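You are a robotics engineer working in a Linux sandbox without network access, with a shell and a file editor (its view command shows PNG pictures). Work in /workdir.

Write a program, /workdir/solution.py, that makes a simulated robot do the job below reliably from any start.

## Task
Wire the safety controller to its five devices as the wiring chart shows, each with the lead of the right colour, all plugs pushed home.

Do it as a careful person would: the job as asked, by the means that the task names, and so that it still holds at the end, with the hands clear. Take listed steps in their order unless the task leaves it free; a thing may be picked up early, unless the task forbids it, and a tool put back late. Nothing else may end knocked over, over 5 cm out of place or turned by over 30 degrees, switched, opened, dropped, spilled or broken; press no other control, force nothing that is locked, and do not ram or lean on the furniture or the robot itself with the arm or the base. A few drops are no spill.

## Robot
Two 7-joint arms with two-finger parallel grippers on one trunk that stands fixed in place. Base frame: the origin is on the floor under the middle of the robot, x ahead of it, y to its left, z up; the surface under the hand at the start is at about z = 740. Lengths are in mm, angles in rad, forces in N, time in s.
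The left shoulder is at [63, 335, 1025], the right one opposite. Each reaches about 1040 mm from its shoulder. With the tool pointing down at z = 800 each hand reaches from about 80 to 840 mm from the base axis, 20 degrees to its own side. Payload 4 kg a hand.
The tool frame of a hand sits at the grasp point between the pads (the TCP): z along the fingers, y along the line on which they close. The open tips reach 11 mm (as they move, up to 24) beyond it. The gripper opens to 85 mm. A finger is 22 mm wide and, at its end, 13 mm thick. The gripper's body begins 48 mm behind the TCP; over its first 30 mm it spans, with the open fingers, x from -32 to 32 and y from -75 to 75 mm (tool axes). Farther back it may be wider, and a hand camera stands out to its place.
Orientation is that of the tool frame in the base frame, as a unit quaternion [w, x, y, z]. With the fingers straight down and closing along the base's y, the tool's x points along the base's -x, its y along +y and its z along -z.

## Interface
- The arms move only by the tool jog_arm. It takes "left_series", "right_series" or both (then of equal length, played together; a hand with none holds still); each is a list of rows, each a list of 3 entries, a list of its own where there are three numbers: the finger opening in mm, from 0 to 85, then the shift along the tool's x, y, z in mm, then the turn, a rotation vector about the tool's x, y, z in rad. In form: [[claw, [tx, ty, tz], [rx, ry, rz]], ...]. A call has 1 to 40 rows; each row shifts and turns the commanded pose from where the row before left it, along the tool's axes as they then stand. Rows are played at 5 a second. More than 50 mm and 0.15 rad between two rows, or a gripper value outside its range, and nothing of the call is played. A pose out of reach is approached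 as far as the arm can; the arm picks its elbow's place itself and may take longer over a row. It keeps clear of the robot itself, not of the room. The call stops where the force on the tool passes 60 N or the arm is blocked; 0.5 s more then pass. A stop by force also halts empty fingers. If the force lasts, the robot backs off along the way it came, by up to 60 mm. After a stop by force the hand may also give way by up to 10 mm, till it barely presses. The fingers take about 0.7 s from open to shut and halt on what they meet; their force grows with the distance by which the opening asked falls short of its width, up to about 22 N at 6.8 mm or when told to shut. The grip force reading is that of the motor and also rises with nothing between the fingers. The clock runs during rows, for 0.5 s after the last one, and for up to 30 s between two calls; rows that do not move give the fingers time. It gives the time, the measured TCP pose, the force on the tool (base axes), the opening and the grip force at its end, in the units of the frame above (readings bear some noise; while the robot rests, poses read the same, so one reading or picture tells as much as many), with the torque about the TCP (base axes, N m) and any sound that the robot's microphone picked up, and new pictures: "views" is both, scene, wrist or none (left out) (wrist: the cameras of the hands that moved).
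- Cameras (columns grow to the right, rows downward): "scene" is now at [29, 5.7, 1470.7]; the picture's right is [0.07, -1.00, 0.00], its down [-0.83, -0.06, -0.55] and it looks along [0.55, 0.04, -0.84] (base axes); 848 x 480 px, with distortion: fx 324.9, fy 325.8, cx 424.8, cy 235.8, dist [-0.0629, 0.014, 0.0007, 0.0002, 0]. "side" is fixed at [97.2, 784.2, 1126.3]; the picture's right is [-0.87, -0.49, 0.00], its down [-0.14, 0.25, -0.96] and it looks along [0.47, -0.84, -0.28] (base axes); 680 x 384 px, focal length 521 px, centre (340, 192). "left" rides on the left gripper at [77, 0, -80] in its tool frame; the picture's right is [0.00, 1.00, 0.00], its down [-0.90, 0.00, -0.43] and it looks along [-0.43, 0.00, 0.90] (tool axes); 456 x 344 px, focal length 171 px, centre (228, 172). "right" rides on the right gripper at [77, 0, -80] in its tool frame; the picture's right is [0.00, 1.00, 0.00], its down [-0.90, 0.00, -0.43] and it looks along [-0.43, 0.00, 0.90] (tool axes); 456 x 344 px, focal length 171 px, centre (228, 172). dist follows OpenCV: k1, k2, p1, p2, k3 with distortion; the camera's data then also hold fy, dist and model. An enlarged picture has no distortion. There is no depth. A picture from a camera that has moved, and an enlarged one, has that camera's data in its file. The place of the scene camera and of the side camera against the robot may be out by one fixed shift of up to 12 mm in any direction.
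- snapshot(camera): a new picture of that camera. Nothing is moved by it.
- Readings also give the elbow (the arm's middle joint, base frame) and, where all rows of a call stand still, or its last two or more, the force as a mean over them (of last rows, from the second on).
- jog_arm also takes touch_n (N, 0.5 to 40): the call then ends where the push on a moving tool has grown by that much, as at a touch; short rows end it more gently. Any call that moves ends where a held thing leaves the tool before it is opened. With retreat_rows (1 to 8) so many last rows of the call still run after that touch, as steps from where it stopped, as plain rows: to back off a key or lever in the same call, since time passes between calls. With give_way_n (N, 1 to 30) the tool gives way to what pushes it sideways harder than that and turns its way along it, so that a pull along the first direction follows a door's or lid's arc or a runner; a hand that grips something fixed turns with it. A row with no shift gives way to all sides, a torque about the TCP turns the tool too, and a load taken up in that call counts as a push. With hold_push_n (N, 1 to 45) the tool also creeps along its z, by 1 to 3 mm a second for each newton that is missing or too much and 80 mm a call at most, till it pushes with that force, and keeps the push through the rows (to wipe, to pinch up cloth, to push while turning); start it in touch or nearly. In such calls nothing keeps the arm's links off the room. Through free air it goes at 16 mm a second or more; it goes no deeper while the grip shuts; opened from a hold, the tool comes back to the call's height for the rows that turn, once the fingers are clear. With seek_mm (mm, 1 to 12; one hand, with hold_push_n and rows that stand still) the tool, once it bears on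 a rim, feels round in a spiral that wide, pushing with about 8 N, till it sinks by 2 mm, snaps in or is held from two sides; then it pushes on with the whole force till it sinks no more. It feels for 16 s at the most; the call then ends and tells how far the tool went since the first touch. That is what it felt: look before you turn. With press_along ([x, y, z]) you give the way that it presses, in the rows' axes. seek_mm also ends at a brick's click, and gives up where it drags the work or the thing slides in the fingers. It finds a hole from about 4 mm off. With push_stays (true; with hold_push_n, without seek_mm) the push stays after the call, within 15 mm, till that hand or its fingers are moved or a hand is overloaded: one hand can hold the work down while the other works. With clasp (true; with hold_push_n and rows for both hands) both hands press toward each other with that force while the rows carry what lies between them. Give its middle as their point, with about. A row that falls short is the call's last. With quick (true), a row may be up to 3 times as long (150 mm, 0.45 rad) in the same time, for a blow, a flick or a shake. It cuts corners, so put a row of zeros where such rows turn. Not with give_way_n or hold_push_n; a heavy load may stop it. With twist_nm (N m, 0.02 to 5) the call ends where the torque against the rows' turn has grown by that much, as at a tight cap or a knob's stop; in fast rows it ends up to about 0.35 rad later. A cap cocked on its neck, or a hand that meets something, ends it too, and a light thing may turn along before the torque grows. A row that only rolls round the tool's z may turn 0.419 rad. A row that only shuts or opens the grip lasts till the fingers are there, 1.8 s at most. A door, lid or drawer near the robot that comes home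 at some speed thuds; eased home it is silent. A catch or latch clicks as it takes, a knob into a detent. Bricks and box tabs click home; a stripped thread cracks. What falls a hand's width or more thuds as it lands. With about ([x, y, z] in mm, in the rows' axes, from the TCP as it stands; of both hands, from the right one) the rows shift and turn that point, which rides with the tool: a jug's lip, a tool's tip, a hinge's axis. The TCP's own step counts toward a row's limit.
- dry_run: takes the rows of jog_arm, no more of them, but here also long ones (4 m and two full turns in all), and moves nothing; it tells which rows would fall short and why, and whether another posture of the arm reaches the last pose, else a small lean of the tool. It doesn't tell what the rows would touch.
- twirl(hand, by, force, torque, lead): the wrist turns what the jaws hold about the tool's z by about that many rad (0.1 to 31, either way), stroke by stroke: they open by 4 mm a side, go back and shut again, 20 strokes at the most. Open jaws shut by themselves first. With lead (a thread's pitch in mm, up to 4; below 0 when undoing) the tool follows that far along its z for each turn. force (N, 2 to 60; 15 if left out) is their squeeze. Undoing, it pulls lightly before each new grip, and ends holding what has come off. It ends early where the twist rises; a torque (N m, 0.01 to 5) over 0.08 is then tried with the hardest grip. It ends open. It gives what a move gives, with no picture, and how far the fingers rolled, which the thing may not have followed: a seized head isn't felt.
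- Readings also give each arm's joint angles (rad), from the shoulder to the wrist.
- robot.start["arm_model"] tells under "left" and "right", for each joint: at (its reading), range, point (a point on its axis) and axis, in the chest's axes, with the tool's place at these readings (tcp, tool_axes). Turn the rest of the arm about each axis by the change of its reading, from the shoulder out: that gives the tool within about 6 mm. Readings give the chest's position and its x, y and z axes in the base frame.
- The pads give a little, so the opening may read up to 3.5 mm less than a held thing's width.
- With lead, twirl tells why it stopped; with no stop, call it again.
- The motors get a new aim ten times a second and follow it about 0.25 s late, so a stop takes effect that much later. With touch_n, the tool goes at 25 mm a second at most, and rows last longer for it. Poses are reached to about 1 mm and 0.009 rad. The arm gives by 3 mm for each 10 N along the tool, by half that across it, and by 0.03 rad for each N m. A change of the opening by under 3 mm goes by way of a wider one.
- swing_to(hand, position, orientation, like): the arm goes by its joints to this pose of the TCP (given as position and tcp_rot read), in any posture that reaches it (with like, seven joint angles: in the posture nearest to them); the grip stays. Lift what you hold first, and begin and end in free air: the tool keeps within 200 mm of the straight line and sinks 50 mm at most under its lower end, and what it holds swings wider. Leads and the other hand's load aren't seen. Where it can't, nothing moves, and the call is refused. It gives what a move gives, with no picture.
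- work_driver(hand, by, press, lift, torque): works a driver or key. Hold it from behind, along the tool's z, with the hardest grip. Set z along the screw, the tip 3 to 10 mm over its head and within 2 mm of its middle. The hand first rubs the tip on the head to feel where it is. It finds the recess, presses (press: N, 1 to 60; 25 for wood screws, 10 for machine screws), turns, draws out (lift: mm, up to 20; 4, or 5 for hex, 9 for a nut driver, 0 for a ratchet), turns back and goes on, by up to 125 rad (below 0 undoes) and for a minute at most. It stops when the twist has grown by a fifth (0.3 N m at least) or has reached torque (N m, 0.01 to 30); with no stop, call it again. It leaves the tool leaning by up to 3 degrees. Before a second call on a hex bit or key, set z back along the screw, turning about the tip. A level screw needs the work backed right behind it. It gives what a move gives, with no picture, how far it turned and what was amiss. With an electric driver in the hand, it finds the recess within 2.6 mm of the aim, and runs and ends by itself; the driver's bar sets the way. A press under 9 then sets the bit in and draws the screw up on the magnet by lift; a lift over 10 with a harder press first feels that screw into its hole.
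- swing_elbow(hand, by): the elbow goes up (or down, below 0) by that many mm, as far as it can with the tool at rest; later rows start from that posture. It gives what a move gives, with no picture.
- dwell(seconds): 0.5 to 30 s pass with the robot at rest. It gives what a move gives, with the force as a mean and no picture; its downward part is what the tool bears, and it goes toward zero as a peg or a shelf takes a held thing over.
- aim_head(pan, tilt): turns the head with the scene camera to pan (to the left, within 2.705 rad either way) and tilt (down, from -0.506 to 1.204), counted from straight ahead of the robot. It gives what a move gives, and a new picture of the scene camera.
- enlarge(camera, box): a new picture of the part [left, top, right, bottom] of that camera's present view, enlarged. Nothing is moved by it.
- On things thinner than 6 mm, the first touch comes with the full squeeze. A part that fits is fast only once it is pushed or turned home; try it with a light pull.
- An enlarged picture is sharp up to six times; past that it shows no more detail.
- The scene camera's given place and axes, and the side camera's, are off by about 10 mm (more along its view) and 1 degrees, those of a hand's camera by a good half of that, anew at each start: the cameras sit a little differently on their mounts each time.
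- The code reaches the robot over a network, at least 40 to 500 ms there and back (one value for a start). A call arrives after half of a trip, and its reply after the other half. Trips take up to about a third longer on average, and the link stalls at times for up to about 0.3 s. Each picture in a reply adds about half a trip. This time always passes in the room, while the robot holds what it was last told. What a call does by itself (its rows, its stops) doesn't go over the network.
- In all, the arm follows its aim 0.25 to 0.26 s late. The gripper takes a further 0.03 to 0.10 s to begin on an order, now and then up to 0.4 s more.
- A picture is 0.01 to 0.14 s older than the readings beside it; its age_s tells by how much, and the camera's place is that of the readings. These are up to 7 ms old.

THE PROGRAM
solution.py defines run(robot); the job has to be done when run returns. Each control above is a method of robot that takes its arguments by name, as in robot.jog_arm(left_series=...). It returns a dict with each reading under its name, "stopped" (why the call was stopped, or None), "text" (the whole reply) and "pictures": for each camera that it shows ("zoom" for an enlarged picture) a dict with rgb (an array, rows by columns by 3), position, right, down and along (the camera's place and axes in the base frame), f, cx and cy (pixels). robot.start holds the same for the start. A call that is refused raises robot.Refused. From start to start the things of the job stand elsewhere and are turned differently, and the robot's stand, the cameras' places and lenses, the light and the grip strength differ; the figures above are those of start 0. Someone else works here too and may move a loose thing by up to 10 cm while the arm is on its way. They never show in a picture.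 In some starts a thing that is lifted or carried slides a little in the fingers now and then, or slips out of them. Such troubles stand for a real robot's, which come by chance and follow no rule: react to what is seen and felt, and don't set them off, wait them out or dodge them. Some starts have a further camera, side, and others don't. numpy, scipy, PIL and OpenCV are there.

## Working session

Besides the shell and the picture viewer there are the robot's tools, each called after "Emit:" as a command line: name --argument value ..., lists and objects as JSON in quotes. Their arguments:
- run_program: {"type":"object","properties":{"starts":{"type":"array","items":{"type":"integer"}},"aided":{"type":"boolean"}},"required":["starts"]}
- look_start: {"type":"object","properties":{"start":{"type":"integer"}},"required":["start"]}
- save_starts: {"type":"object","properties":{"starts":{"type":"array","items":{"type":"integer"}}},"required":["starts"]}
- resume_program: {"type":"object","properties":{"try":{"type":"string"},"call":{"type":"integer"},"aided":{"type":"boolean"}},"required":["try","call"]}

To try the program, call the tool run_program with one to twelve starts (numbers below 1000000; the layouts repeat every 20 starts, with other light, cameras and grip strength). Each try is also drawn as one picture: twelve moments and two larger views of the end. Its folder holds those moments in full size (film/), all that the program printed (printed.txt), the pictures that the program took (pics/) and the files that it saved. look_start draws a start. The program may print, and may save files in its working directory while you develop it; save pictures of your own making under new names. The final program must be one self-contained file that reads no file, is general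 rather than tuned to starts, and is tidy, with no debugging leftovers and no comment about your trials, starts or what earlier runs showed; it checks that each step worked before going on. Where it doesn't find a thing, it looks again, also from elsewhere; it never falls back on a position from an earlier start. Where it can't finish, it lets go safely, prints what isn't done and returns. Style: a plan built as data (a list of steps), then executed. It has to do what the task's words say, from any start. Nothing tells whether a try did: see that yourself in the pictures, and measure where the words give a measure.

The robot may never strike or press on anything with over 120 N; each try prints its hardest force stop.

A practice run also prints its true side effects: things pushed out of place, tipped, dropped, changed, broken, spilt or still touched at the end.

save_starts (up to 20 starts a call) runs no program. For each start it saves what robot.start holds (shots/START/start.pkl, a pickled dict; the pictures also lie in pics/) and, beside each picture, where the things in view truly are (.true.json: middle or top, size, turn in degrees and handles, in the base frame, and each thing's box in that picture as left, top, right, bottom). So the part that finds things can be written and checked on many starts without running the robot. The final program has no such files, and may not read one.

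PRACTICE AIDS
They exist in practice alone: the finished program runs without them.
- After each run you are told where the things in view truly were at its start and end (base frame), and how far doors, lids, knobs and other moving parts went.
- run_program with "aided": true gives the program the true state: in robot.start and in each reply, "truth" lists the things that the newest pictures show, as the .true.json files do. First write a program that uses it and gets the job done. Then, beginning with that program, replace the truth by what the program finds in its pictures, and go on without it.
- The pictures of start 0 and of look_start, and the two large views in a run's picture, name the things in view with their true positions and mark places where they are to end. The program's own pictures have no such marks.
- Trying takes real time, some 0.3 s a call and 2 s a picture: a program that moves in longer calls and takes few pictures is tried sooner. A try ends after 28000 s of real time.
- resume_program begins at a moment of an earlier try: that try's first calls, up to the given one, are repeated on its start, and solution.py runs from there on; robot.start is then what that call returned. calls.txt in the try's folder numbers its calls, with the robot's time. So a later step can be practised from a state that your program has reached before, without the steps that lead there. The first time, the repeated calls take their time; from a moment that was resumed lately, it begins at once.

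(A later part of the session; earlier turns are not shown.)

```bash
cd /workdir && cat src/g_job.py | head -420
```

```text
# ---------------------------------------------------------------- the job

Step = namedtuple("Step", "text action arguments")
# How a plug is carried: by way of which places along the rail, and how high above the table.
Route = namedtuple("Route", "detour height")

HEAD_POSES = ((0.0, 0.9), (0.15, 0.8), (-0.15, 1.0))
# Views of the sockets for the left hand, mirrored for the right: place in the rail frame, yaw, pitch.
SURVEY_POSES = (((-140, 70, 130), 0.0, 0.55), ((-90, 100, 75), -0.6, 0.45), ((-90, 30, 75), 0.5, 0.45),
                ((-110, 80, 40), 0.0, 0.8), ((-60, 120, 60), 0.0, 0.2))
# Views of a plug, the steepest first: the tool's place ahead of it, its height over the sockets, its pitch.
LOOK_POSES = ((20, 165, 0.0), (-15, 140, 0.0), (-45, 120, 0.1), (-80, 100, 0.2))
SEARCH_PLACES = [np.array(place, float) for place in product((-90, -230), (330, 130, -70, -270, -430))]
ATTEMPTS = 9
SORTING_ATTEMPTS = 4
WITHDRAWAL = 115.0
ROUNDS = 4


class Job:
    def __init__(self, robot):
        self.robot = robot
        self.hands = {side: Hand(robot, side) for side in SIDES}
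        self.survey = self.head_picture = None
        self.leads = []
        self.seated = {}
        self.pressed = set()
        self.failures = {colour: [] for colour in COLOURS}

    @property
    def rail(self):
        return self.survey.rail

    def use(self, side):
        """The hand of that side, with the other one out of its way."""
        for hand in self.hands.values():
            if hand.side != side:
                hand.park()
        return self.hands.get(side)

    def clear_hands(self):
        self.use(None)

    def let_go(self):
        for hand in self.hands.values():
            if not hand.parked:
                with suppress(Trouble, self.robot.Refused):
                    hand.withdraw(BY_PLUG.opening, -hand.aim_axes[:, 2], WITHDRAWAL)

    # Looking

    def enlarged(self, camera, view, points):
        uv = view.project(points)
        box = np.concatenate([np.clip(uv.min(0), 0, view.size - 20), np.clip(uv.max(0), 20, view.size)])
        return self.robot.enlarge(camera=camera, box=[int(v) for v in box.round()])["pictures"]["zoom"]

    def head_view(self, points):
        self.clear_hands()
        return self.survey.view("scene", self.enlarged("scene", self.survey.view("scene", self.head_picture), points))

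    def find_rail(self):
        for pan, tilt in HEAD_POSES:
            self.head_picture = self.robot.aim_head(pan=pan, tilt=tilt)["pictures"]["scene"]
            guess = controller_guess(View(self.head_picture))
            if guess:
                self.survey = Survey(guess)
                self.survey.add("scene", self.head_view(guess.corners([0, 50], [-380, 300], [-50, 90])).picture)
                if self.survey.shots:
                    return
        raise Trouble("the controller's sockets are not in sight")

    def measure_rail(self):
        for side, sign in SIDES.items():
            hand = self.use(side)
            for (x, y, z), yaw, pitch in SURVEY_POSES:
                hand.travel(self.rail.point(x, sign * y - 30, z), tool_axes(sign * yaw, pitch), rest=2, views="wrist")
                self.survey.add(side, hand.reply["pictures"][side])
        self.survey.polish()
        log('rail', self.rail.pose * [1, 1, 1, 57.3], self.survey.misfit, [''.join(map(str, f)) for _, _, f in self.survey.shots])  # DEV
        keep('survey', dict(full=self.head_picture, shots=self.survey.shots, errors=self.survey.errors, pose=self.rail.pose))  # DEV
        if self.survey.misfit > 1.5 or min(len(self.survey.sightings(side)) for side in SIDES) < 2:
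            raise Trouble("the views of the sockets don't agree")

    def study_chart(self):
        chart = self.head_view(chart_plane(self.rail, *np.meshgrid([300.0, -370], [-40.0, 300])).reshape(-1, 3))
        faces = self.head_view(self.rail.corners([0], [-350, 270], [-50, 50]))
        self.leads = read_chart(chart, faces, self.rail)

    def overview(self):
        """Plan views of the table and of the sockets' level."""
        views = [self.head_view(np.concatenate([self.rail.corners([-345, 10], ys, [-50]), self.rail.corners([0], ys, [35])]))
                 for ys in ([-70, 450], [-530, -10])]
        keep('over', dict(pics=[v.picture for v in views]))  # DEV
        return (Ground(views, self.rail, (-345, 10), (-530, 450)),
                Ground(views, self.rail, (-120, 15), (-345, 265), level=0.0))

    def loose_plugs(self, ground, lead):
        count = sum(socket not in self.seated for socket in lead.sockets)
        return ground.rough_plugs(lead.colour)[:count] if count else []

    def look_from_above(self, colour, place, side):
        """The best loose plug of that colour around the place, or None."""
        rail = self.rail
        for (ahead, height, pitch), arm in product(LOOK_POSES, sorted(SIDES, key=lambda arm: arm != side)):
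            position = rail.point(place[0] + ahead, place[1], height)
            if leeway(arm, position, rail.yaw, pitch) > 0:
                break
        else:
            return None
        hand = self.use(arm)
        hand.opening = 0.0
        hand.travel(position, tool_axes(rail.yaw, pitch), rest=2, views="wrist")
        xs, ys = (round(place[0]) - 165, min(round(place[0]) + 85, 10)), (round(place[1]) - 150, round(place[1]) + 150)
        picture = self.enlarged(arm, self.survey.view(arm, hand.reply["pictures"][arm]), rail.corners(xs, ys, [LYING]))
        view = self.survey.view(arm, picture)
        ground = Ground([view], rail, xs, ys)
        in_sockets = [rail.local(view.hit(view.project(rail.point(SEATED_AT, SOCKET_Y[k], 0.0)), rail.table + PLUG_HALF))[:2]
                      for k, name in self.seated.items() if name == colour]
        plugs = [plug for plug in ground.plugs(colour, place, 140.0) if plug.score > 0.4 and plug.place[0] < -10
                 and all(np.linalg.norm(plug.place - seen) > 14 for seen in in_sockets)]
        keep('near', dict(side=arm, pic=picture, xs=xs, ys=ys, colour=colour, place=place, seated=dict(self.seated), failures=list(self.failures[colour])))  # DEV
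        log('  look', arm, place, pitch, [(p.place, round(p.yaw, 2), round(p.score, 2)) for p in plugs])  # DEV
        if not plugs:
            return None
        plug = max(plugs, key=lambda plug: plug.score - np.linalg.norm(plug.place - place) / 120)
        return Spot(ground, plug, rail, self.seated, self.failures[colour])

    def find_plug(self, lead, goal, plugs):
        """A close view of the plug for this goal, going by the overview's plugs first."""
        plugs = sorted(plugs, key=lambda plug: plug.place[1], reverse=goal.leftmost)
        for place, yaw in [(plug.place, plug.yaw) for plug in plugs] + [(place, 0.0) for place in SEARCH_PLACES]:
            side = max(SIDES, key=lambda arm: carrying_leeway(self.rail, arm, place, yaw, goal))
            spot = self.look_from_above(lead.colour, place, side)
            if spot and np.linalg.norm(spot.plug.place - place) > 35:
                spot = self.look_from_above(lead.colour, spot.plug.place, side)
            if spot:
                return spot
        raise NotFound(f"no loose {lead.colour} plug is in sight")

    # Handling

    def take_hold(self, hand, hold):
        """Comes down with the fingers shut, so that they pass between the cables, and opens just above the lead.

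        If a finger lands on something, it opens wider.
        """
        position, axes = tool_pose(self.rail, hold)
        hand.opening = 0.0
        hand.travel(position + 75 * UP, axes, step=25)
        hand.move(position + (hold.grip.entry - hold.gap) * UP, step=6, touch_n=5)
        hand.grip(hold.grip.opening)
        if hand.move(position, step=4, touch_n=5) and hand.position[2] > position[2] + 2.5:
            log('  wider', hand.position - position)  # DEV
            hand.move(position + (hold.grip.entry - hold.gap + 2) * UP, step=6)
            hand.grip(hold.grip.opening + 14)
            hand.move(position, step=4, touch_n=5)
        log('  down', hand.position - position)  # DEV
        hand.grip(0.0)
        if not hold.grip.widths[0] < hand.width < hold.grip.widths[1]:
            raise Trouble(f"the fingers closed to {hand.width} mm")

    def put_down(self, hand, position, axes, grip):
        if hand.aim[2] > position[2] + 20:
            hand.follow([(np.append(position[:2], hand.aim[2]), axes), (position + 15 * UP, axes)], step=20, touch_n=7)
        hand.move(np.append(hand.aim[:2], position[2]), step=4, touch_n=5)
        hand.withdraw(grip.opening + 8, UP, WITHDRAWAL)

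    def drawing_path(self, way):
        poses = [] if way.end is way.hold else [tool_pose(self.rail, hold) for hold in (way.hold, way.end)]
        return [(position + 8 * UP, axes) for position, axes in poses]

    def draw(self, hand, way):
        """Draws the lead out low, beneath the cables that hang from the sockets."""
        path = self.drawing_path(way)
        stopped = path and hand.follow(path, step=10, touch_n=4)
        if stopped or not way.carries:
            self.put_down(hand, *tool_pose(self.rail, way.end), way.hold.grip)
        if stopped:
            raise Trouble("the lead caught on something")

    def seat(self, socket, plug_in_tool=np.array([0, 0, 20.0])):
        """The tool's pose when the plug that it holds is home."""
        axes = tool_axes(self.rail.yaw, BY_PLUG.pitch)
        return self.rail.point(SEATED_AT + GRIP_AT, SOCKET_Y[socket], 0.0) - axes @ plug_in_tool, axes

    def destination(self, way, goal, **held):
        if goal.socket is None:
            return tool_pose(self.rail, way.hold._replace(place=np.array([BAY_X, goal.y]), yaw=0.0))
        return self.seat(goal.socket, **held)

    def carry_path(self, way, route, end, axes):
        """Up and towards the rail, so that no cable goes taut, across above the other leads, and down before the end."""
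        rail = self.rail
        start, start_axes = tool_pose(rail, way.end)
        (x, y, _), (end_x, end_y, _) = rail.local(start), rail.local(end)
        level = route.height + FINGER_TIP - SOCKET_HEIGHT
        return ([(start + 50 * UP, start_axes),
                 (rail.point(max(x - 20, min(x + 90, -105)), y + np.clip(end_y - y, -35, 35), level), start_axes)]
                + [(rail.point(end_x - 45, stop, level), axes) for stop in (*route.detour, end_y)]
                + [(end - 22 * rail.axes[:, 0] + 30 * UP, axes)])

    def carry(self, hand, way, path):
        """Takes the plug along the path; where its lead catches, the plug is laid back."""
        stopped = hand.follow(path, step=20, touch_n=4)
        if hand.width < BY_PLUG.widths[0] - 3:
            raise Trouble("the plug slipped out of the fingers")
        if stopped:
            self.put_down(hand, *tool_pose(self.rail, way.end), BY_PLUG)
            raise Trouble("the lead caught on something")

    def push_home(self, hand, socket):
        """Pushes till the plug snaps in. One that sticks is rocked about the socket's mouth, and then tried afresh."""
        start, axes, mouth, inward = hand.aim, hand.aim_axes, self.rail.socket(socket), self.rail.axes[:, 0]
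        for _ in range(2):
            snapped = hand.press(inward, 18, hand.still(2), seek_mm=5)
            log('  depth', self.rail.local(hand.position) - self.rail.local(start), snapped)  # DEV
            nose_up = 1 if hand.position[2] > start[2] else -1
            for tilt in (0.0, 0.1, 0.1, -0.2, -0.1):
                if not snapped:
                    rock = turn(-nose_up * tilt * self.rail.axes[:, 1])
                    rows = hand.rows([(mouth + rock @ (hand.aim - mouth), rock @ hand.aim_axes)], 10, 0.03)
                    snapped = hand.press(inward, 22, rows + hand.still(3))
                    log('  rock', tilt * nose_up, self.rail.local(hand.position) - self.rail.local(start), snapped)  # DEV
            hand.press(inward, 1, hand.still(5))
            if snapped:
                return True
            hand.move(hand.aim - 22 * inward, step=5)
            hand.move(start + ((hand.aim - start) @ inward) * inward, axes, step=5)
        return False

    def finish_plug(self, hand, colour, socket, spare_pose):
        """Pushes the plug home and leaves it there, or else lays it down at the spare pose."""
        if not self.push_home(hand, socket):
            self.seated.pop(socket, None)
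            hand.move(hand.aim - 20 * self.rail.axes[:, 0] + 60 * UP, step=15, touch_n=7)
            self.put_down(hand, *spare_pose, BY_PLUG)
            raise Trouble("the plug did not snap in")
        self.seated[socket] = colour
        hand.withdraw(22.0, -hand.aim_axes[:, 2], WITHDRAWAL)

    def deliver(self, hand, way, route, colour, goal):
        """Takes the plug that the hand has just gripped to its goal."""
        held = hand.axes.T @ (self.rail.point(*way.hold.place, LYING) - hand.position) * [1, 0, 1]
        end, axes = self.destination(way, goal, plug_in_tool=held)
        self.draw(hand, way)
        self.carry(hand, way, self.carry_path(way, route, end, axes))
        if goal.socket is None:
            self.put_down(hand, end, axes, BY_PLUG)
        elif hand.move(end - 17 * self.rail.axes[:, 0], step=6, rest=1, touch_n=8):
            hand.move(end - 45 * self.rail.axes[:, 0] + 60 * UP, step=12, touch_n=7)
            self.put_down(hand, *tool_pose(self.rail, way.end), BY_PLUG)
            raise Trouble("something is in the way at the socket")
        else:
            self.finish_plug(hand, colour, goal.socket, tool_pose(self.rail, way.end))

    def press_home(self, colour, socket, out):
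        """Grips a plug that stands out of its socket and pushes it the rest of the way."""
        seat, axes = self.seat(socket)
        hand = self.use(max(SIDES, key=lambda arm: leeway(arm, seat, self.rail.yaw, BY_PLUG.pitch)))
        position = seat - max(out, 0.0) * self.rail.axes[:, 0]
        hand.opening = 22.0
        hand.travel(position - 110 * axes[:, 2], axes)
        hand.move(position, step=8, touch_n=5)
        hand.grip(0.0)
        if not BY_PLUG.widths[0] < hand.width < BY_PLUG.widths[1]:
            raise Trouble(f"the fingers closed to {hand.width} mm")
        log('  pressed', colour, socket, out)  # DEV
        spare = self.rail.point(-130.0, SOCKET_Y[socket], FINGER_TIP + 3 - SOCKET_HEIGHT)
        self.finish_plug(hand, colour, socket, (spare, axes))
        self.pressed.add(socket)

    def routes(self, spot, lead, goal, plugs):
        """The routes for carrying the plug, the best first. A low one disturbs least the leads that cross its cable."""
        begun = goal.socket is None or any(k in self.seated for k in lead.sockets)
        heights = [LOW_CARRY] if spot.threaded else [CARRY_HEIGHTS[begun], LOW_CARRY]
        finished = [other for other in self.leads if all(k in self.seated for k in other.sockets)]
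        beyond = None if begun or len(plugs) < 2 else towing_goal(places_from_left(plugs), goal, finished)
        return [Route(*route) for route in product([()] if beyond is None else [(beyond,), ()], heights)]

    def best_way(self, spot, goal, routes, shifts):
        """The cheapest way that the arm can really go, and the route for carrying the plug."""
        for way in spot.ways(goal, shifts)[:10]:
            hand, (start, axes) = self.use(way.side), tool_pose(self.rail, way.hold)
            path = [(start + 75 * UP, axes), (start, axes)] + self.drawing_path(way)
            if not way.carries and hand.reaches(path):
                return way, None
            for route in routes if way.carries else ():
                end = self.destination(way, goal)
                if hand.reaches(path + self.carry_path(way, route, *end) + [end]):
                    return way, route
        raise Trouble(f"the {spot.plug.colour} plug is out of reach")

    def bring(self, lead, goal, attempts):
        """Takes one plug of the lead to its goal, after shifting it to a better place where need be."""
        shifts, spot, way = 0, None, None
        for _ in range(attempts):
            try:
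                if spot is None:
                    table, sockets = self.overview()
                    out = None if goal.socket is None else sockets.plug_in_socket(lead.colour, goal.socket)
                    if out is not None:
                        return self.press_home(lead.colour, goal.socket, out)
                    plugs = self.loose_plugs(table, lead)
                    spot = self.find_plug(lead, goal, plugs)
                way, route = self.best_way(spot, goal, self.routes(spot, lead, goal, plugs), shifts)
                log('==', lead.colour, goal.socket, spot.plug.place.round(), '%.2f' % spot.plug.yaw, 'Carry' if way.carries else 'Shift', way.side[0], '%.1f' % way.cost, 'plug' if way.hold.grip is BY_PLUG else 'cable%d' % np.linalg.norm(way.hold.place - spot.plug.place), way.hold.gap, ('h%d' % route.height + ''.join(' via%d' % v for v in route.detour)) if route else '', (way.end.place - way.hold.place, '%.2f' % (way.end.yaw - way.hold.yaw)) if way.end is not way.hold else '')  # DEV
                hand = self.use(way.side)
                self.take_hold(hand, way.hold)
                if way.carries:
                    return self.deliver(hand, way, route, lead.colour, goal)
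                shifts += 1
                self.draw(hand, way)
                spot, way = self.look_from_above(lead.colour, (way.plug_place + spot.plug.place) / 2, way.side), None
            except NotFound:
                raise
            except Trouble as trouble:
                log('  trouble', trouble)  # DEV
                print(lead.colour, goal.socket, str(trouble)[:50])  # DEV
                if way:
                    self.failures[lead.colour].append(way.hold.place)
                spot = way = None
                self.let_go()
                if goal.socket in self.seated:
                    return None
        raise Trouble("the plug could not be brought there")

    # Planning

    def sorting(self, table):
        return Sorting(self.leads, {lead: lying(table, self.loose_plugs(table, lead)) for lead in self.leads}, table)

    def sorting_plan(self):
        """The steps that move leads away from where the others will come to hang."""
        aside = self.sorting(self.overview()[0]).aside()
        log('order aside', {lead.colour: int(y) for lead, y in aside.items()})  # DEV
        return [Step(f"lay the {lead.colour} lead aside", self.bring, (lead, goal, SORTING_ATTEMPTS))
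                for lead, inner in aside.items() for goal in bay_goals(inner)]

    def wiring_plan(self):
        """The steps that are still needed, going by a fresh look at the sockets and the table."""
        table, sockets = self.overview()
        faces = self.head_view(self.rail.corners([0], [-350, 270], [-50, 50]))
        empty = sockets_seen(faces, self.rail, 3)
        plan = []
        for lead in self.leads:
            for socket in lead.sockets:
                out = sockets.plug_in_socket(lead.colour, socket)
                log('  check', lead.colour, socket, out, socket in empty) if self.seated else None  # DEV
                if socket in empty:
                    self.seated.pop(socket, None)
                    self.pressed.discard(socket)
                elif socket in self.seated and out is not None and out > (5.0 if socket in self.pressed else 2.6):
                    plan.append(Step(f"press the {lead.colour} plug home", self.press_home, (lead.colour, socket, out)))
        sorting = self.sorting(table)
        for lead in sorting.order():
            for goal in socket_goals(lead, sorting.loose[lead].plugs):
                if goal.socket not in self.seated:
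                    where = "controller" if goal.socket in PORTS else "device"
                    plan.append(Step(f"plug the {lead.colour} lead into its {where}", self.bring, (lead, goal, ATTEMPTS)))
        log('order', [s.text.split()[2][0] + str(getattr(s.arguments[1], 'socket', '!')) for s in plan])  # DEV
        return plan


def carry_out(job, plan):
    """Runs the steps in turn; returns those that failed, each with the reason."""
    failed = []
    for step in plan:
        try:
            step.action(*step.arguments)
        except (Trouble, job.robot.Refused) as trouble:
            failed.append((step, trouble))
            log('  FAILED', step.text, trouble)  # DEV
            job.let_go()
    return failed


def run(robot):
    job = Job(robot)
    preparation = [Step("take the hands out of view", job.clear_hands, ()),
                   Step("find the controller and the devices", job.find_rail, ()),
                   Step("measure the sockets", job.measure_rail, ()),
                   Step("read the chart", job.study_chart, ())]
    try:
        for step in preparation:
            if carry_out(job, [step]) and carry_out(job, [step]):
                raise Trouble(f"could not {step.text}")
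        carry_out(job, job.sorting_plan())
        plan = job.wiring_plan()
        for _ in range(ROUNDS):
            if plan:
                carry_out(job, plan)
                plan = job.wiring_plan()
        for step in plan:
            print("Not done:", step.text)
        if not plan:
            print("All five leads are wired and their plugs are home.")
            print(max(hand.reply['clock'] for hand in job.hands.values()))  # DEV
    except (Trouble, robot.Refused) as trouble:
        print("The wiring is not finished:", trouble)
        job.let_go()
    carry_out(job, [Step("take the hands clear", job.clear_hands, ())])
```

```bash
cd /workdir && cat src/c_leads.py src/f_holds.py
```

```text
# ---------------------------------------------------------------- the leads

# Hue, its leeway and the least strength of each colour, in log colour against the table's grey.
HUES = {"red": (-0.45, 0.42, 0.4), "yellow": (0.40, 0.42, 0.45), "green": (1.85, 0.55, 0.17), "blue": (3.21, 0.5, 0.33)}
COLOURS = (*HUES, "white")
LYING = PLUG_HALF - SOCKET_HEIGHT
CABLE_LENGTH = 440.0
CABLE_STEP = 5.0

# Points on a plug's outline: along, across, outward normal, half the height of the edge there, weight.
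OUTLINE = np.array(
    [(s, side * 8.0, 0, side, 5.5, 1.0) for side in (-1, 1) for s in np.arange(-14.5, 9, 2.5)]
    + [(-17.5, side * 6.0, -0.9, side * 0.44, 5.0, 1.5) for side in (-1, 1)]
    + [(11.0, side * 6.5, 0.8, side * 0.6, 5.0, 1.0) for side in (-1, 1)]
    + [(12.0, t, 1, 0, 5.0, 0.7) for t in (-3, 0, 3)]
    + [(s, side * (9.0 + 0.2 * s), -0.2, side * 0.98, 1.0, 1.0) for side in (-1, 1) for s in (-21.5, -24, -26.5)]
    + [(s, side * 2.6, 0, side, 0.5, 0.7) for side in (-1, 1) for s in range(-31, -44, -3)])
NOSE = np.array([(s, side * 4.0, 0, side, 1.0, 1.0) for side in (-1, 1) for s in (20, 23, 26)]
                + [(NOSE_TIP, t, 1, 0, 3.0, 1.0) for t in (-2, 0, 2)])
INSIDE = np.array([(s, t) for s in range(-14, 10, 3) for t in (-5, 0, 5)], float)

Plug = namedtuple("Plug", "colour place yaw score")


def disc(size):
    return cv2.getStructuringElement(cv2.MORPH_ELLIPSE, (size, size))


def blurred(picture, sigma):
    return cv2.GaussianBlur(picture, (0, 0), sigma)


def placed(shape, place, yaw):
    """The points of a flat shape, turned by yaw and moved to place; both may be arrays."""
    c, s = np.cos(yaw)[..., None], np.sin(yaw)[..., None]
    return np.asarray(place)[..., None, :] + np.stack(
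        [c * shape[..., 0] - s * shape[..., 1], s * shape[..., 0] + c * shape[..., 1]], -1)


def slopes(picture):
    """The gradient, levelled off at one."""
    slope = np.array(np.gradient(blurred(picture, 0.7)))
    return slope / np.hypot(np.hypot(*slope), 1.0)


def log_colour(rgb):
    """Brightness and the two axes of colour, on a log scale."""
    r, g, b = np.moveaxis(np.log(rgb + np.float32(6)), -1, 0)
    return (r + g + b) / 3, np.stack([(r - b) / 2 ** 0.5, (2 * g - r - b) / 6 ** 0.5], -1)


def standing_out(light, size):
    """How much brighter than their surroundings things under that size are; near the top of the scale less is asked."""
    ridge = cv2.morphologyEx(light, cv2.MORPH_TOPHAT, disc(size))
    return ridge / (0.8 * (np.log(261.0) - light + ridge)).clip(0.04, 0.15)


def colour_shares(tint):
    """For each of the four strong colours, a map from 0 to 1 of where it is."""
    strength, hue = np.hypot(tint[..., 0], tint[..., 1]), np.arctan2(tint[..., 1], tint[..., 0])
    return {name: np.clip(strength / least - 0.5, 0, 1) * (np.abs(wrapped(hue - middle)) < leeway)
            for name, (middle, leeway, least) in HUES.items()}


class Ground:
    """A plan view of one level of the rail frame, one pixel to the mm, and the leads in it."""

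    def __init__(self, views, rail, xs, ys, level=LYING):
        self.corner = np.array([xs[0], ys[0]], float)
        self.eye = rail.local(views[0].position) - [0, 0, level]
        x, y = np.meshgrid(np.arange(*xs), np.arange(*ys), indexing="ij")
        grid = rail.point(x, y, level)
        rgb, self.seen = views[0].sample(grid).astype(np.float32), views[0].shows(grid, 1)
        for view in views[1:]:
            more, shown = view.sample(grid).astype(np.float32), view.shows(grid, 1)
            both, new = shown & self.seen, shown & ~self.seen
            rgb[new] = more[new] * np.median((rgb[both] + 1) / (more[both] + 1), axis=0)
            self.seen |= shown
        light, tint = log_colour(blurred(rgb, 0.6))
        tint -= np.median(tint[self.seen & (x < -20)][::7], axis=0)
        self.share = {name: share * self.seen for name, share in colour_shares(tint).items()}
        self.coloured = np.max(list(self.share.values()), axis=0)
        plain = self.seen & (cv2.dilate(self.coloured, disc(3)) < 0.5)
        pale = light / 0.12 + tint[..., 0] / 0.05
        around = median_filter(pale[1::3, 1::3], footprint=np.indices((21, 21)).prod(0) % 2, mode="mirror")
        pale = np.maximum(pale - cv2.resize(around, pale.shape[::-1]), (rgb.min(-1) - 215) / 20).clip(0, 1) * plain
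        self.cable = {**self.share, "white": pale * (standing_out(light, 9) - 0.2).clip(0, 1)}
        self.share["white"] = pale * standing_out(light, 27).clip(0, 1)
        self.relief = slopes(light / 0.03)
        self.rgb = rgb  # DEV

    def at(self, picture, points):
        index = np.moveaxis(points - self.corner, -1, 0)
        return map_coordinates(picture, index, order=1, mode="constant", output=np.float32)

    def foreign(self, colour):
        """Where the leads of the other colours are."""
        return np.max([there for name, there in self.cable.items() if name != colour], axis=0)

    def stroke(self, points, width):
        """A mask of the line through the points."""
        pixels = (points - self.corner)[:, ::-1].round().astype(np.int32)
        return cv2.polylines(np.zeros(self.seen.shape, np.uint8), [pixels], False, 1, width) > 0

    def _slope(self, colour):
        return self.relief if colour == "white" else slopes(self.share[colour] / 0.08)

    def _edges(self, outline, slope, hidden, poses):
        """How well the picture's slopes point into an outline, and how far each of its points is hidden."""
        place, yaw = poses[..., :2], poses[..., 2]
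        normals = placed(outline[:, 2:4], np.zeros(2), yaw)
        slant = (place - self.eye[:2])[..., None, :] / self.eye[2]
        points = placed(outline[:, :2], place, yaw)
        points += normals * (np.abs((normals * slant).sum(-1)) * outline[:, 4])[..., None]
        return (-self.at(slope[0], points) * normals[..., 0] - self.at(slope[1], points) * normals[..., 1],
                self.at(hidden, points))

    def plugs(self, colour, near=None, reach=0.0):
        """The likely plugs of a colour, best first."""
        slope, foreign = self._slope(colour), self.foreign(colour)
        hidden = cv2.dilate(foreign, disc(3))
        filled = np.maximum(self.share[colour], 0.7 * cv2.dilate(foreign, disc(5)))
        own = self.share[colour]
        cable = np.maximum(blurred(self.cable[colour], 1.0), 0.5 * foreign)

        def score(poses):
            body, covered = self._edges(OUTLINE, slope, hidden, poses)
            body = np.average(np.maximum(body, 1.4 * covered - 1), -1, OUTLINE[:, 5])
            nose = np.abs(self._edges(NOSE, self.relief, hidden, poses)[0]).mean(-1)
            inside = placed(INSIDE, poses[..., :2], poses[..., 2])
            return (0.8 * body + 0.2 * nose) * np.minimum(self.at(filled, inside).mean(-1),
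                                                          2 * self.at(own, inside).mean(-1))

        blobs = blurred(filled, 3.5) + 0.3 * blurred(own, 3.5)
        peaks = np.argwhere((blobs > 0.9) & (blobs >= cv2.dilate(blobs, np.ones((9, 9)))))
        seeds = []
        for seed in peaks[np.argsort(-blobs[tuple(peaks.T)])] + self.corner:
            if ((seed[0] < -15 if near is None else np.linalg.norm(seed - near) < reach)
                    and all(np.linalg.norm(seed - other) > 10 for other in seeds)):
                seeds.append(seed)
        found = []
        for seed in seeds[:14]:
            yaws = np.arange(-np.pi, np.pi, np.pi / 18)
            places = placed(np.array(list(product((-6.0, -2, 2, 6, 10, 14), (-3, -1, 1, 3)))), seed, yaws)
            poses = np.dstack([places, np.broadcast_to(yaws[:, None], places.shape[:2])]).reshape(-1, 3)
            scores = score(poses)
            forward = np.cos(poses[:, 2] - poses[scores.argmax(), 2])
            for way in (forward > 0, forward < 0):
                pose = poses[way][scores[way].argmax()]
                for step in (2.0, 1.0, 1.0, 0.5, 0.25):
                    tries = pose + step * np.array(list(product((-1, 0, 1), repeat=3))) * [1, 1, 0.04]
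                    fits = score(tries)
                    pose = tries[fits.argmax()]
                if fits.max() > 0.3:
                    plug = Plug(colour, pose[:2], wrapped(pose[2]), 0.0)
                    held = np.sort(self.at(cable, self._follow(cable, plug, 50.0)[1:]))[:6].mean()
                    found.append(plug._replace(score=fits.max() * min(1.0, 0.4 + held)))
        kept = []
        for plug in sorted(found, key=lambda plug: -plug.score):
            body = placed(INSIDE, plug.place, plug.yaw)
            if all(cdist(body, placed(INSIDE, other.place, other.yaw)).min() > 3 for other in kept):
                kept.append(plug)
        return kept

    def _white_ends(self):
        """Rough places of the white plugs, going only by where a long stretch of their cable ends in the open."""
        _, labels, stats, _ = cv2.connectedComponentsWithStats((self.cable["white"] > 0.5).astype(np.uint8))
        long = ((np.hypot(stats[:, 2], stats[:, 3]) > 70)[labels] & (labels > 0)).astype(np.float32)
        outward = -np.array(np.gradient(np.log(blurred(long, 8.0) + 1e-3)))
        tips, taken = np.hypot(*outward) * long, np.maximum(long, cv2.dilate(self.coloured, disc(5)))
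        for i, j in np.argwhere((tips > 0.07) & (tips >= cv2.dilate(tips, disc(31)))):
            yaw = np.arctan2(outward[1, i, j], outward[0, i, j])
            place = self.corner + (i, j) + 20 * heading(yaw)[:2]
            if -320 < place[0] < -25 and self.at(taken, placed(INSIDE, place, yaw)).mean() < 0.1:
                yield Plug("white", place, yaw, self.at(np.hypot(*self.relief), placed(OUTLINE, place, yaw)).mean())

    def rough_plugs(self, colour):
        """The likely plugs of a colour, best first, with those whose outline is lost in glare."""
        plugs = self.plugs(colour)
        kept = [plug for plug in plugs if plug.score > 0.55]
        ends = sorted(self._white_ends(), key=lambda plug: -plug.score) if colour == "white" else []
        for more, apart in ((ends, 45), (plugs[len(kept):], 22)):
            for plug in more:
                if all(np.linalg.norm(plug.place - other.place) > apart for other in kept):
                    kept.append(plug)
        return kept

    def plug_in_socket(self, colour, socket):
        """How far a plug of this colour stands out from its home in the socket; None if there is none."""
        out = np.arange(-5.0, 16.0, 0.5)
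        poses = np.column_stack(np.broadcast_arrays(SEATED_AT - out, SOCKET_Y[socket], 0.0))
        fits = np.average(self._edges(OUTLINE, self._slope(colour), self.coloured, poses)[0], -1, OUTLINE[:, 5])
        return out[fits.argmax()] if fits.max() > 0.3 else None

    def _follow(self, cable, plug, length):
        paths = (plug.place - NOSE_TIP * heading(plug.yaw)[:2])[None, None]
        yaws, scores = np.array([plug.yaw]), np.zeros(1)
        bends = np.linspace(-0.3, 0.3, 9)
        for _ in range(int(length / CABLE_STEP)):
            yaws = yaws[:, None] + bends
            ends = paths[:, -1:] - CABLE_STEP * np.stack([np.cos(yaws), np.sin(yaws)], -1)
            scores = scores[:, None] + self.at(cable, ends) - 4 * bends ** 2
            best = np.unravel_index(np.argsort(-scores, axis=None)[:150], scores.shape)
            paths, yaws, scores = np.concatenate([paths[best[0]], ends[best][:, None]], 1), yaws[best], scores[best]
        return paths[0]

    def trace(self, plug, length):
        """Points along the cable, from the plug's tail on, as far as it can be followed."""
        cable = np.maximum(blurred(self.cable[plug.colour], 1.0), 0.5 * self.foreign(plug.colour))
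        path = self._follow(cable, plug, length)
        lost = np.convolve(self.at(cable, path) < 0.25, np.ones(3), "valid") >= 3
        return path[:max(lost.argmax(), 6)] if lost.any() else path


# ---------------------------------------------------------------- where to take hold

# How a part of a lead is gripped: the tool's pitch, the opening, the tips' height while still shut, the widths held.
Grip = namedtuple("Grip", "pitch opening entry widths")
BY_PLUG = Grip(0.25, 26.0, 18.5, (14.0, 18.0))
BY_CABLE = Grip(0.05, 16.0, 11.0, (1.5, 7.5))
ASKEW = BY_CABLE._replace(opening=28.0)

Hold = namedtuple("Hold", "cost grip place yaw gap")
# A hand takes hold and draws the lead along the table to `end`; then it carries the plug on or lets go.
Way = namedtuple("Way", "cost side hold end plug_place carries")

# Discs that have to be free: along, across, radius.
OVER_PLUG = np.array([(-38, 0, 6), (-28, 0, 8), (-18, 0, 12), (-8, 0, 16), (0, 0, 16), (10, 0, 12), (24, 0, 8)], float)
ON_PLUG = np.array([(s, 0, 5) for s in range(-26, 27, 4)], float)
SHUT_FINGERS = np.array([(-3, 0, 15), (3, 0, 15)], float)
CARRY_HEIGHTS = (120.0, 160.0)
LOW_CARRY = 90.0


def open_fingers(grip):
    return np.array([(s, side * (grip.opening / 2 + 6.5), 8) for s in (-5, 5) for side in (-1, 1)])


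def tool_pose(rail, hold):
    """Where the tool stands to grip there, with the finger tips hold.gap above the table."""
    axes, pitch = tool_axes(rail.yaw + hold.yaw, hold.grip.pitch), hold.grip.pitch
    depth = FINGER_TIP - (PLUG_HALF - hold.gap - FINGER_HALF_WIDTH * np.sin(pitch)) / np.cos(pitch)
    return rail.point(*hold.place, LYING) - depth * axes[:, 2], axes


def carrying_leeway(rail, side, place, yaw, goal):
    """An arm's leeway for lifting a plug that lies so and taking it to the goal."""
    lifted = rail.point(place[..., 0] - 15, place[..., 1], 80.0)
    seated = rail.point(SEATED_AT, goal.y, 20.0)
    return np.minimum(leeway(side, lifted, rail.yaw + yaw, BY_PLUG.pitch),
                      leeway(side, seated, rail.yaw, BY_PLUG.pitch))


class Spot:
    """A loose plug seen from above, and the room that everything else leaves around it."""

    def __init__(self, ground, plug, rail, seated, failures):
        self.ground, self.plug, self.rail, self.failures = ground, plug, rail, failures
        self.cable = ground.trace(plug, 190.0)
        own = self._body(plug, 23) | ground.stroke(self.cable, 11)
        there = {name: cv2.morphologyEx((share > 0.5).astype(np.uint8), cv2.MORPH_OPEN, disc(3)) > 0
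                 for name, share in ground.cable.items()}
        for other in ground.plugs("white"):
            there["white"] |= self._body(other, 16) & (other.score > 0.6)
        there["white"] &= ~self._body(plug, 23)
        there[plug.colour] &= ~own
        anything = np.any(list(there.values()), axis=0)
        plugs = cv2.morphologyEx(anything.astype(np.uint8), cv2.MORPH_OPEN, disc(13)) > 0
        hanging = np.any([there[name] & (name in seated.values()) for name in there], axis=0)
        self.room, self.room_from_plugs, self.room_from_hanging = (
            cv2.distanceTransform((~taken & ground.seen).astype(np.uint8), cv2.DIST_L2, 5)
            for taken in (anything, plugs, hanging))
        self.threaded = ground.at(self.room_from_hanging, self.cable[:20]).min() < 4
        self.anchors = [(SEATED_AT - NOSE_TIP, SOCKET_Y[k]) for k, name in seated.items() if name == plug.colour]
        self.solids = np.concatenate(
            [rail.corners([-4], np.arange(-370, 300, 15), np.arange(-50, 85, 15))]
            + [rail.corners([-52, -40, -25, -10], SOCKET_Y[k] + np.array([-6, 6]), [-8, 8]) for k in seated])

    def _body(self, plug, width):
        return self.ground.stroke(placed(np.array([[-20.0, 0], [22, 0]]), plug.place, plug.yaw), width)

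    def _crowding(self, room, discs, place, yaw, margin=0.0):
        """How deep anything reaches into the discs."""
        return (discs[:, 2] + margin - self.ground.at(room, placed(discs, place, yaw))).max(-1).clip(0)

    def _tried(self, place):
        return sum(8 * np.exp(-((place - failed) ** 2).sum(-1) / 14 ** 2) for failed in self.failures)

    def _plug_hold(self):
        place, yaw = self.plug.place + GRIP_AT * heading(self.plug.yaw)[:2], self.plug.yaw
        pads = open_fingers(BY_PLUG)
        cost = (2 * self._crowding(self.room_from_hanging, SHUT_FINGERS, place, yaw)
                + 3 * self._crowding(self.room_from_plugs, pads, place, yaw)
                + 2 * self._crowding(self.room, ON_PLUG[3:-5], self.plug.place, yaw))
        gap = 6.5 if self._crowding(self.room, pads, place, yaw) > 0 else 1.5
        return Hold(cost + self._tried(place), BY_PLUG, place, yaw, gap)

    def _cable_holds(self):
        for i in range(3, len(self.cable) - 2, 2):
            place, (dx, dy) = self.cable[i], self.cable[i - 2] - self.cable[i + 2]
            for skew, grip in ((0.0, BY_CABLE), (-0.45, ASKEW), (0.45, ASKEW))[:3 if i % 4 == 3 else 1]:
                yaw = wrapped(np.arctan2(dy, dx) + skew)
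                cost = (2 * self._crowding(self.room, SHUT_FINGERS, place, yaw) + 8 * abs(skew)
                        + self._crowding(self.room, open_fingers(grip), place, yaw))
                yield Hold(1 + 0.15 * (i - 3) + cost + self._tried(place), grip, place, yaw, 0.5)

    def _fits(self, hold):
        return not clashes(*tool_pose(self.rail, hold), self.solids)

    def ways(self, goal, shifts):
        """The ways to get the plug to the goal or to a better place, cheapest first, after so many shifts."""
        body, plug = self._plug_hold(), self.plug
        cost = (body.cost + self._crowding(self.room_from_hanging, OVER_PLUG, plug.place, plug.yaw)
                + self._crowding(self.room, ON_PLUG, plug.place, plug.yaw))
        spare = {side: carrying_leeway(self.rail, side, plug.place, plug.yaw, goal) for side in SIDES}
        ways = [Way(cost + np.exp(-spare[side] / 30), side, body, body, plug.place, True) for side in SIDES
                if spare[side] > -15 and self._fits(body)]
        holds = [body, *self._cable_holds()]
        holds += [hold._replace(yaw=wrapped(hold.yaw + np.pi)) for hold in holds]
        for (hold, carries), side in product([(body, True)] + [(hold, False) for hold in holds], SIDES):
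            if self._leeway(side, hold, hold.place, hold.yaw) > 0 and self._fits(hold):
                ways += self._drawn(hold, side, goal, carries, shifts)
        return sorted(ways, key=lambda way: way.cost)

    def _leeway(self, side, hold, place, yaw):
        return leeway(side, self.rail.point(place[..., 0], place[..., 1], 30.0), self.rail.yaw + yaw, hold.grip.pitch)

    def _drawn(self, hold, side, goal, carries, shifts):
        """The best way to draw the lead from this hold. A lead that is let go springs part of the way back."""
        lever = self.plug.place - hold.place
        slack = max(0.0, np.linalg.norm(lever) - 50) / 100
        spins = np.clip(-self.plug.yaw * np.array([0, 0.5, 1]), -2.0, 2.0) if slack < 0.3 else [0.0]
        moves = np.array(list(product(range(-130, 51, 10), range(-120, 121, 10), spins)))
        step, spin = moves[:, :2], moves[:, 2]
        length = np.linalg.norm(step, axis=1)
        arms = [side] if carries else SIDES

        def plug_place(part):
            return placed(lever[None], hold.place + part * step, part * spin)[:, 0]

        def awkward(part):
            place, yaw = plug_place(part), self.plug.yaw + part * spin
            spare = np.max([carrying_leeway(self.rail, arm, place, yaw, goal) for arm in arms], 0)
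            cost = 0.7 * self._crowding(self.room, OVER_PLUG, place, yaw, 4.0 if carries else 9.0)
            cost += 0.2 * (20 - spare).clip(0, 200)
            if not carries:
                x, y = place.T
                cost += 0.15 * (x + 95).clip(0) + 0.3 * (-270 - x).clip(0) + 0.15 * (np.abs(y + 40) - 400).clip(0)
            return cost

        trailing = -heading(np.arctan2(lever[1], lever[0]))[:2]
        astray = np.linalg.norm(step - (step @ trailing).clip(0)[:, None] * trailing, axis=1)
        track = hold.place + np.linspace(0.2, 1, 12)[:, None] * step[:, None]
        clearance = np.minimum.accumulate(self.ground.at(self.room_from_hanging, track), axis=-1)
        cost = (hold.cost + 0.015 * length + np.abs(spin) + 0.25 * slack * astray + self._tried(plug_place(1.0))
                + 0.5 * (14 - clearance[:, -1]).clip(0) + 0.3 * length * (clearance < 8).mean(-1)
                + 0.5 * (18 - self.ground.at(self.room_from_plugs, track).min(-1)).clip(0))
        for anchor in self.anchors:
            tether = CABLE_LENGTH + NOSE_TIP - np.linalg.norm(lever) - 90
            cost += 0.5 * (np.linalg.norm(hold.place + step - anchor, axis=1) - tether).clip(0)
        if carries:
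            cost += 1 + awkward(1.0)
        else:
            cost += (2 + 2 * shifts + 0.75 * awkward(1.0) + 0.25 * awkward(0.6)
                     + 0.15 * (min(35 + 30 * shifts, 120) - length - 30 * np.abs(spin)).clip(0))
        useful = (length + 50 * np.abs(spin) > 9) & (self._leeway(side, hold, hold.place + step, hold.yaw + spin) > 0)
        for i in np.flatnonzero(useful)[np.argsort(cost[useful])][:20]:
            passed = [hold._replace(place=hold.place + part * step[i], yaw=hold.yaw + part * spin[i]) for part in (1.0, 0.7, 0.35)]
            if all(map(self._fits, passed)):
                return [Way(cost[i], side, hold, passed[0], plug_place(1.0)[i], carries)]
        return []
```

```bash
cd /workdir && cat src/f_order.py; cat dev/devlog.py; cat dev/exp3.py; cat dev/nv.py; cat dev/lg.sh; ls runs | tail -40
```

```text
# ---------------------------------------------------------------- in which order

# Where a plug is to go: into a socket or, with none, onto the table; and whether it is its lead's left plug.
Goal = namedtuple("Goal", "socket y leftmost")
# A loose lead: its plugs' places from the left, points all along it, and its cable as followed from each plug.
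Lying = namedtuple("Lying", "plugs line halves")

# A plug that is carried farther than this from its fellow tows it along.
SPAN = 305.0
PLUG_SPACING = 60.0
# Beyond the ends of the rail there is room for one lead each: the limits for its inner plug.
BAYS = ((310.0, 345.0), (-395.0, -430.0))
BAY_X = -120.0


def places_from_left(plugs):
    return np.array(sorted((plug.place for plug in plugs), key=lambda place: -place[1])).reshape(-1, 2)


def lying(ground, plugs):
    places = places_from_left(plugs)
    halves = [ground.trace(plug, CABLE_LENGTH / 2 + 15) for plug in plugs]
    return Lying(places, np.concatenate([places, *halves]), halves)


def socket_goals(lead, plugs):
    """The left plug goes left and the right one right, so that the lead stays untwisted; the longer way comes first."""
    goals = [Goal(socket, SOCKET_Y[socket], bool(socket == min(lead.sockets))) for socket in sorted(lead.sockets)]
    return goals[::-1] if plugs[:, 1].sum() > SOCKET_Y[list(lead.sockets)].sum() else goals


def bay_goals(inner):
    """The outer plug goes first."""
    return [Goal(None, inner + np.sign(inner) * PLUG_SPACING, bool(inner > 0)), Goal(None, inner, bool(inner < 0))]


def towed(y, carried_to):
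    return np.clip(y, carried_to - SPAN, carried_to + SPAN)


def towing_goal(plugs, goal, finished):
    """How far beyond its goal a plug has to be carried to tow its fellow out from beneath the finished leads."""
    way = 1 if goal.leftmost else -1
    own, fellow = way * plugs[::way, 1]
    spans = [np.sort(way * SOCKET_Y[list(lead.sockets)]) for lead in finished]
    edges = [high for low, high in spans if low - 30 < towed(fellow, way * goal.y) < high + 30]
    if edges and own > max(edges) - 20 and max(edges) + 40 + SPAN < way * goal.y + 125:
        return way * (max(edges) + 40 + SPAN)
    return None


def depth_within(outline, place):
    """How far a place lies inside a closed outline; below zero it lies outside."""
    return cv2.pointPolygonTest(outline.astype(np.float32), tuple(map(float, place)), True)


def finished_shape(lead):
    """Roughly where a lead hangs once both its plugs are in."""
    a, b = SOCKET_Y[list(lead.sockets)]
    bulge = 4 / 3 * np.sqrt(max(205 ** 2 - (a - b) ** 2 / 4, 0.0))
    t = np.linspace(0, 1, 60)
    loop = np.column_stack([SEATED_AT - NOSE_TIP - 3 * bulge * t * (1 - t), a + (b - a) * t * t * (3 - 2 * t)])
    return np.concatenate([[(50, a)], loop, [(50, b)]])


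def cover(first, later, plugs):
    """How badly a finished lead gets in the way of a later one whose plugs lie so."""
    harm, goals = 0.0, socket_goals(later, plugs)
    for goal in goals if len(plugs) else ():
        x, y = plugs[0 if goal.leftmost else -1]
        depth = depth_within(finished_shape(first), (x, y if goal is goals[0] else towed(y, goals[0].y)))
        winds_round = not min(first.sockets) < goal.socket < max(first.sockets)
        harm += max(np.exp(-(depth / 28) ** 2), (depth > 0) * (0.6 + 0.4 * winds_round))
    return harm


class Sorting:
    """Chooses the leads to set aside and the order of wiring, so that no plug has to come from beneath a cable."""

    def __init__(self, leads, loose, ground):
        self.leads, self.loose = leads, loose
        self.beneath = {pair: self._beneath(ground, *pair) for pair in permutations(leads, 2)}

    def _beneath(self, ground, lower, upper):
        """From 0 to 1, how firmly one lead lies beneath another: loops slide apart if they cross far from their plugs."""
        on_top = cv2.dilate(ground.cable[upper.colour], disc(9 if upper.colour == "white" else 1))
        others, firmness = ground.foreign(upper.colour), 0.0
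        for half in self.loose[lower].halves if len(self.loose[upper].plugs) else ():
            points = np.concatenate([np.linspace(a, b, 5, endpoint=False) for a, b in zip(half, half[1:])])
            hidden = (ground.at(on_top, points) > 0.6) & (ground.at(others, points) < 0.3)
            crossings = points[np.convolve(hidden, np.ones(5), "same") >= 3]
            from_plugs = sum(cdist(crossings, self.loose[lead].plugs).min(1) for lead in (lower, upper))
            firmness = np.interp(from_plugs, (190, 380), (1.0, 0.2)).max(initial=firmness)
        return firmness

    def _hook(self, lower, upper, ys):
        """How likely a lead that is taken to these places is to drag along one that lies on it."""
        if not self.beneath[lower, upper]:
            return 0.0
        own, other = self.loose[lower], self.loose[upper]
        loop = cv2.convexHull(own.line.astype(np.float32))
        swept = [own.plugs[:, 1].mean(), *ys]
        crosses = min(swept) - 30 < other.plugs[:, 1].mean() < max(swept) + 30
        caught = max(depth_within(loop, place) for place in other.plugs) > 0
        return self.beneath[lower, upper] * (2.5 if crosses or caught else 0.8)

    def _bay_choices(self, nearest, farthest):
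        """No lead, or any that belongs on this side and can be laid in this bay, with the place for its inner plug."""
        yield {}
        way = np.sign(nearest)
        for lead, own in self.loose.items():
            others = [other for other in self.loose.values() if other is not own]
            plugs = np.concatenate([other.plugs[:, 1] for other in others])
            lines = np.concatenate([other.line[:, 1] for other in others])
            inner = max((way * plugs).max(initial=0) + 60, min((way * lines).max(initial=0) + 45, way * farthest), way * nearest)
            if len(own.plugs) < 2 or way * SOCKET_Y[list(lead.sockets)].sum() < 0 or inner > way * farthest:
                continue
            fellow = own.plugs[-1 if way > 0 else 0, 1]
            landing = towed(fellow, way * (inner + PLUG_SPACING))
            in_the_way = abs(landing - fellow) > 20 and (way * (plugs - landing) > -30) & (way * (plugs - landing) < 45)
            if 30 < inner - way * fellow < SPAN + 90 and not np.any(in_the_way):
                yield {lead: way * inner}

    def _best_order(self, aside):
        def plugs(lead):
            if lead in aside:
                return np.array(sorted(((BAY_X, goal.y) for goal in bay_goals(aside[lead])), reverse=True))
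            return self.loose[lead].plugs

        harms = {(first, later): cover(first, later, plugs(later)) for first, later in permutations(self.leads, 2)}
        for first, later in harms:
            if first not in aside and later not in aside:
                harms[first, later] += self._hook(first, later, SOCKET_Y[list(first.sockets)])
        moving = sum(1.0 + sum(self._hook(lead, other, [y]) for other in self.leads if other is not lead)
                     for lead, y in aside.items())
        return min((moving + sum(harms[pair] for pair in combinations(order, 2)), order) for order in permutations(self.leads))

    def order(self):
        return self._best_order({})[1]

    def aside(self):
        """{lead: the place of its inner plug} for the leads that had better be laid in the bays."""
        choices = [{**left, **right} for left, right in product(*(self._bay_choices(*bay) for bay in BAYS))]
        return min(choices, key=lambda aside: self._best_order(aside)[0])


import pickle
np.set_printoptions(suppress=True, precision=1, linewidth=200)
LOG = open('log.txt', 'w')
COUNT = [0]
def log(*a):
    print(*a, file=LOG, flush=True)
def keep(name, thing):
    if name != 'survey':
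        COUNT[0] += 1; name = f'{name}{COUNT[0]:03d}'; log('  kept', name)
    pickle.dump(thing, open(name + '.pkl', 'wb'))


def run(robot):
    hand = Hand(robot, 'left')
    hand.opening = 24.0
    hand.withdraw(24.0, UP, 115)
    hand.play(hand.still(3), views='wrist')
    hand.park()
# usage: nv.py RUN:n,n,n ... (near numbers; a-b ranges) -> v/a.png
exec(open('/workdir/dev/base.py').read()); exec(open('/workdir/dev/spotviz.py').read())
import os
SOCK=dict(white=(6, 9), red=(1, 2), blue=(5, 7), green=(4, 8), yellow=(0, 3))
def spot_of(r,n):
    s=ld(f'runs/{r}/survey.pkl'); rail=Rail(s['pose']); d=ld(f'runs/{r}/near{n:03d}.pkl')
    v=View(d['pic'],s['errors'][CAMERAS.index(d['side'])]); g=Ground([v],rail,d['xs'],d['ys'])
    ps=[p for p in g.plugs(d['colour'],d['place'],140.) if p.score>0.4 and p.place[0]<-10]
    if not ps: return g,None,d
    p=max(ps,key=lambda p:p.score-np.linalg.norm(p.place-d['place'])/120)
    return g,Spot(g,p,rail,d['seated'],d['failures']),d
if __name__=='__main__':
  ims=[]; T=[]; SH=int(os.environ.get('SH',0))
  for a in sys.argv[1:]:
    r,sel=a.split(':'); ns=[]
    for x in sel.split(','):
        lo,*hi=x.split('-'); ns+=list(range(int(lo),int(hi[0] if hi else lo)+1))
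    for n in ns:
        if not os.path.exists(f'runs/{r}/near{n:03d}.pkl'): continue
        g,spot,d=spot_of(r,n)
        if spot is None: ims.append(bgr(np.clip(g.rgb,0,255).astype(np.uint8)[::-1,::-1])); continue
        k=d.get('socket',[k for k in SOCK[d['colour']] if k not in d['seated']][0])
        t=time.process_time(); ways=spot.ways(Goal(k,SOCKET_Y[k],True),SH); T.append(time.process_time()-t)
        ims.append(draw(spot,min(ways,key=lambda w:w.cost) if ways else None,f'{r[9:]}/{n}',1.3))
  mont(ims,'v/a.png',4); print(np.round(T,1))
r=$1; shift
for s in "$@"; do echo "--- $s"; grep -E '^(order|==|  depth|  trouble|  FAILED|  pressed|  dry (left|right) [^e])' runs/${r}_start$s/log.txt | sed -e 's/array//g' -e "s/[][(),':]//g" | cut -c1-150 | awk '/^==/{printf "\n%s", $0; next} {printf " |%s", $0}' | tr -s ' ' | cut -c1-230; echo; grep check runs/${r}_start$s/log.txt | awk '{printf "%s%s:%s%s ", substr($2,1,1),$3,$4,($5=="True"?"E":"")}'; echo; grep -o "heard: [^]]*" runs/${r}_start$s/log.txt | sort | uniq -c | tr -s ' \n' ' '; echo; done
015_start44
015_start47
015_start48
015_start49
015_start50
015_start51
015_start52
015_start53
015_start54
015_start55
016_start0
016_start42
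016_start48
017_start48
017_start49
017_start53
018_start53
019_start53
020_start62
020_start65
020_start71
021_start60
021_start61
021_start64
021_start67
021_start70
021_start72
021_start75
021_start76
021_start77
022_start63
022_start66
022_start68
022_start69
022_start73
022_start74
022_start78
022_start79
022_start80
022_start84
```

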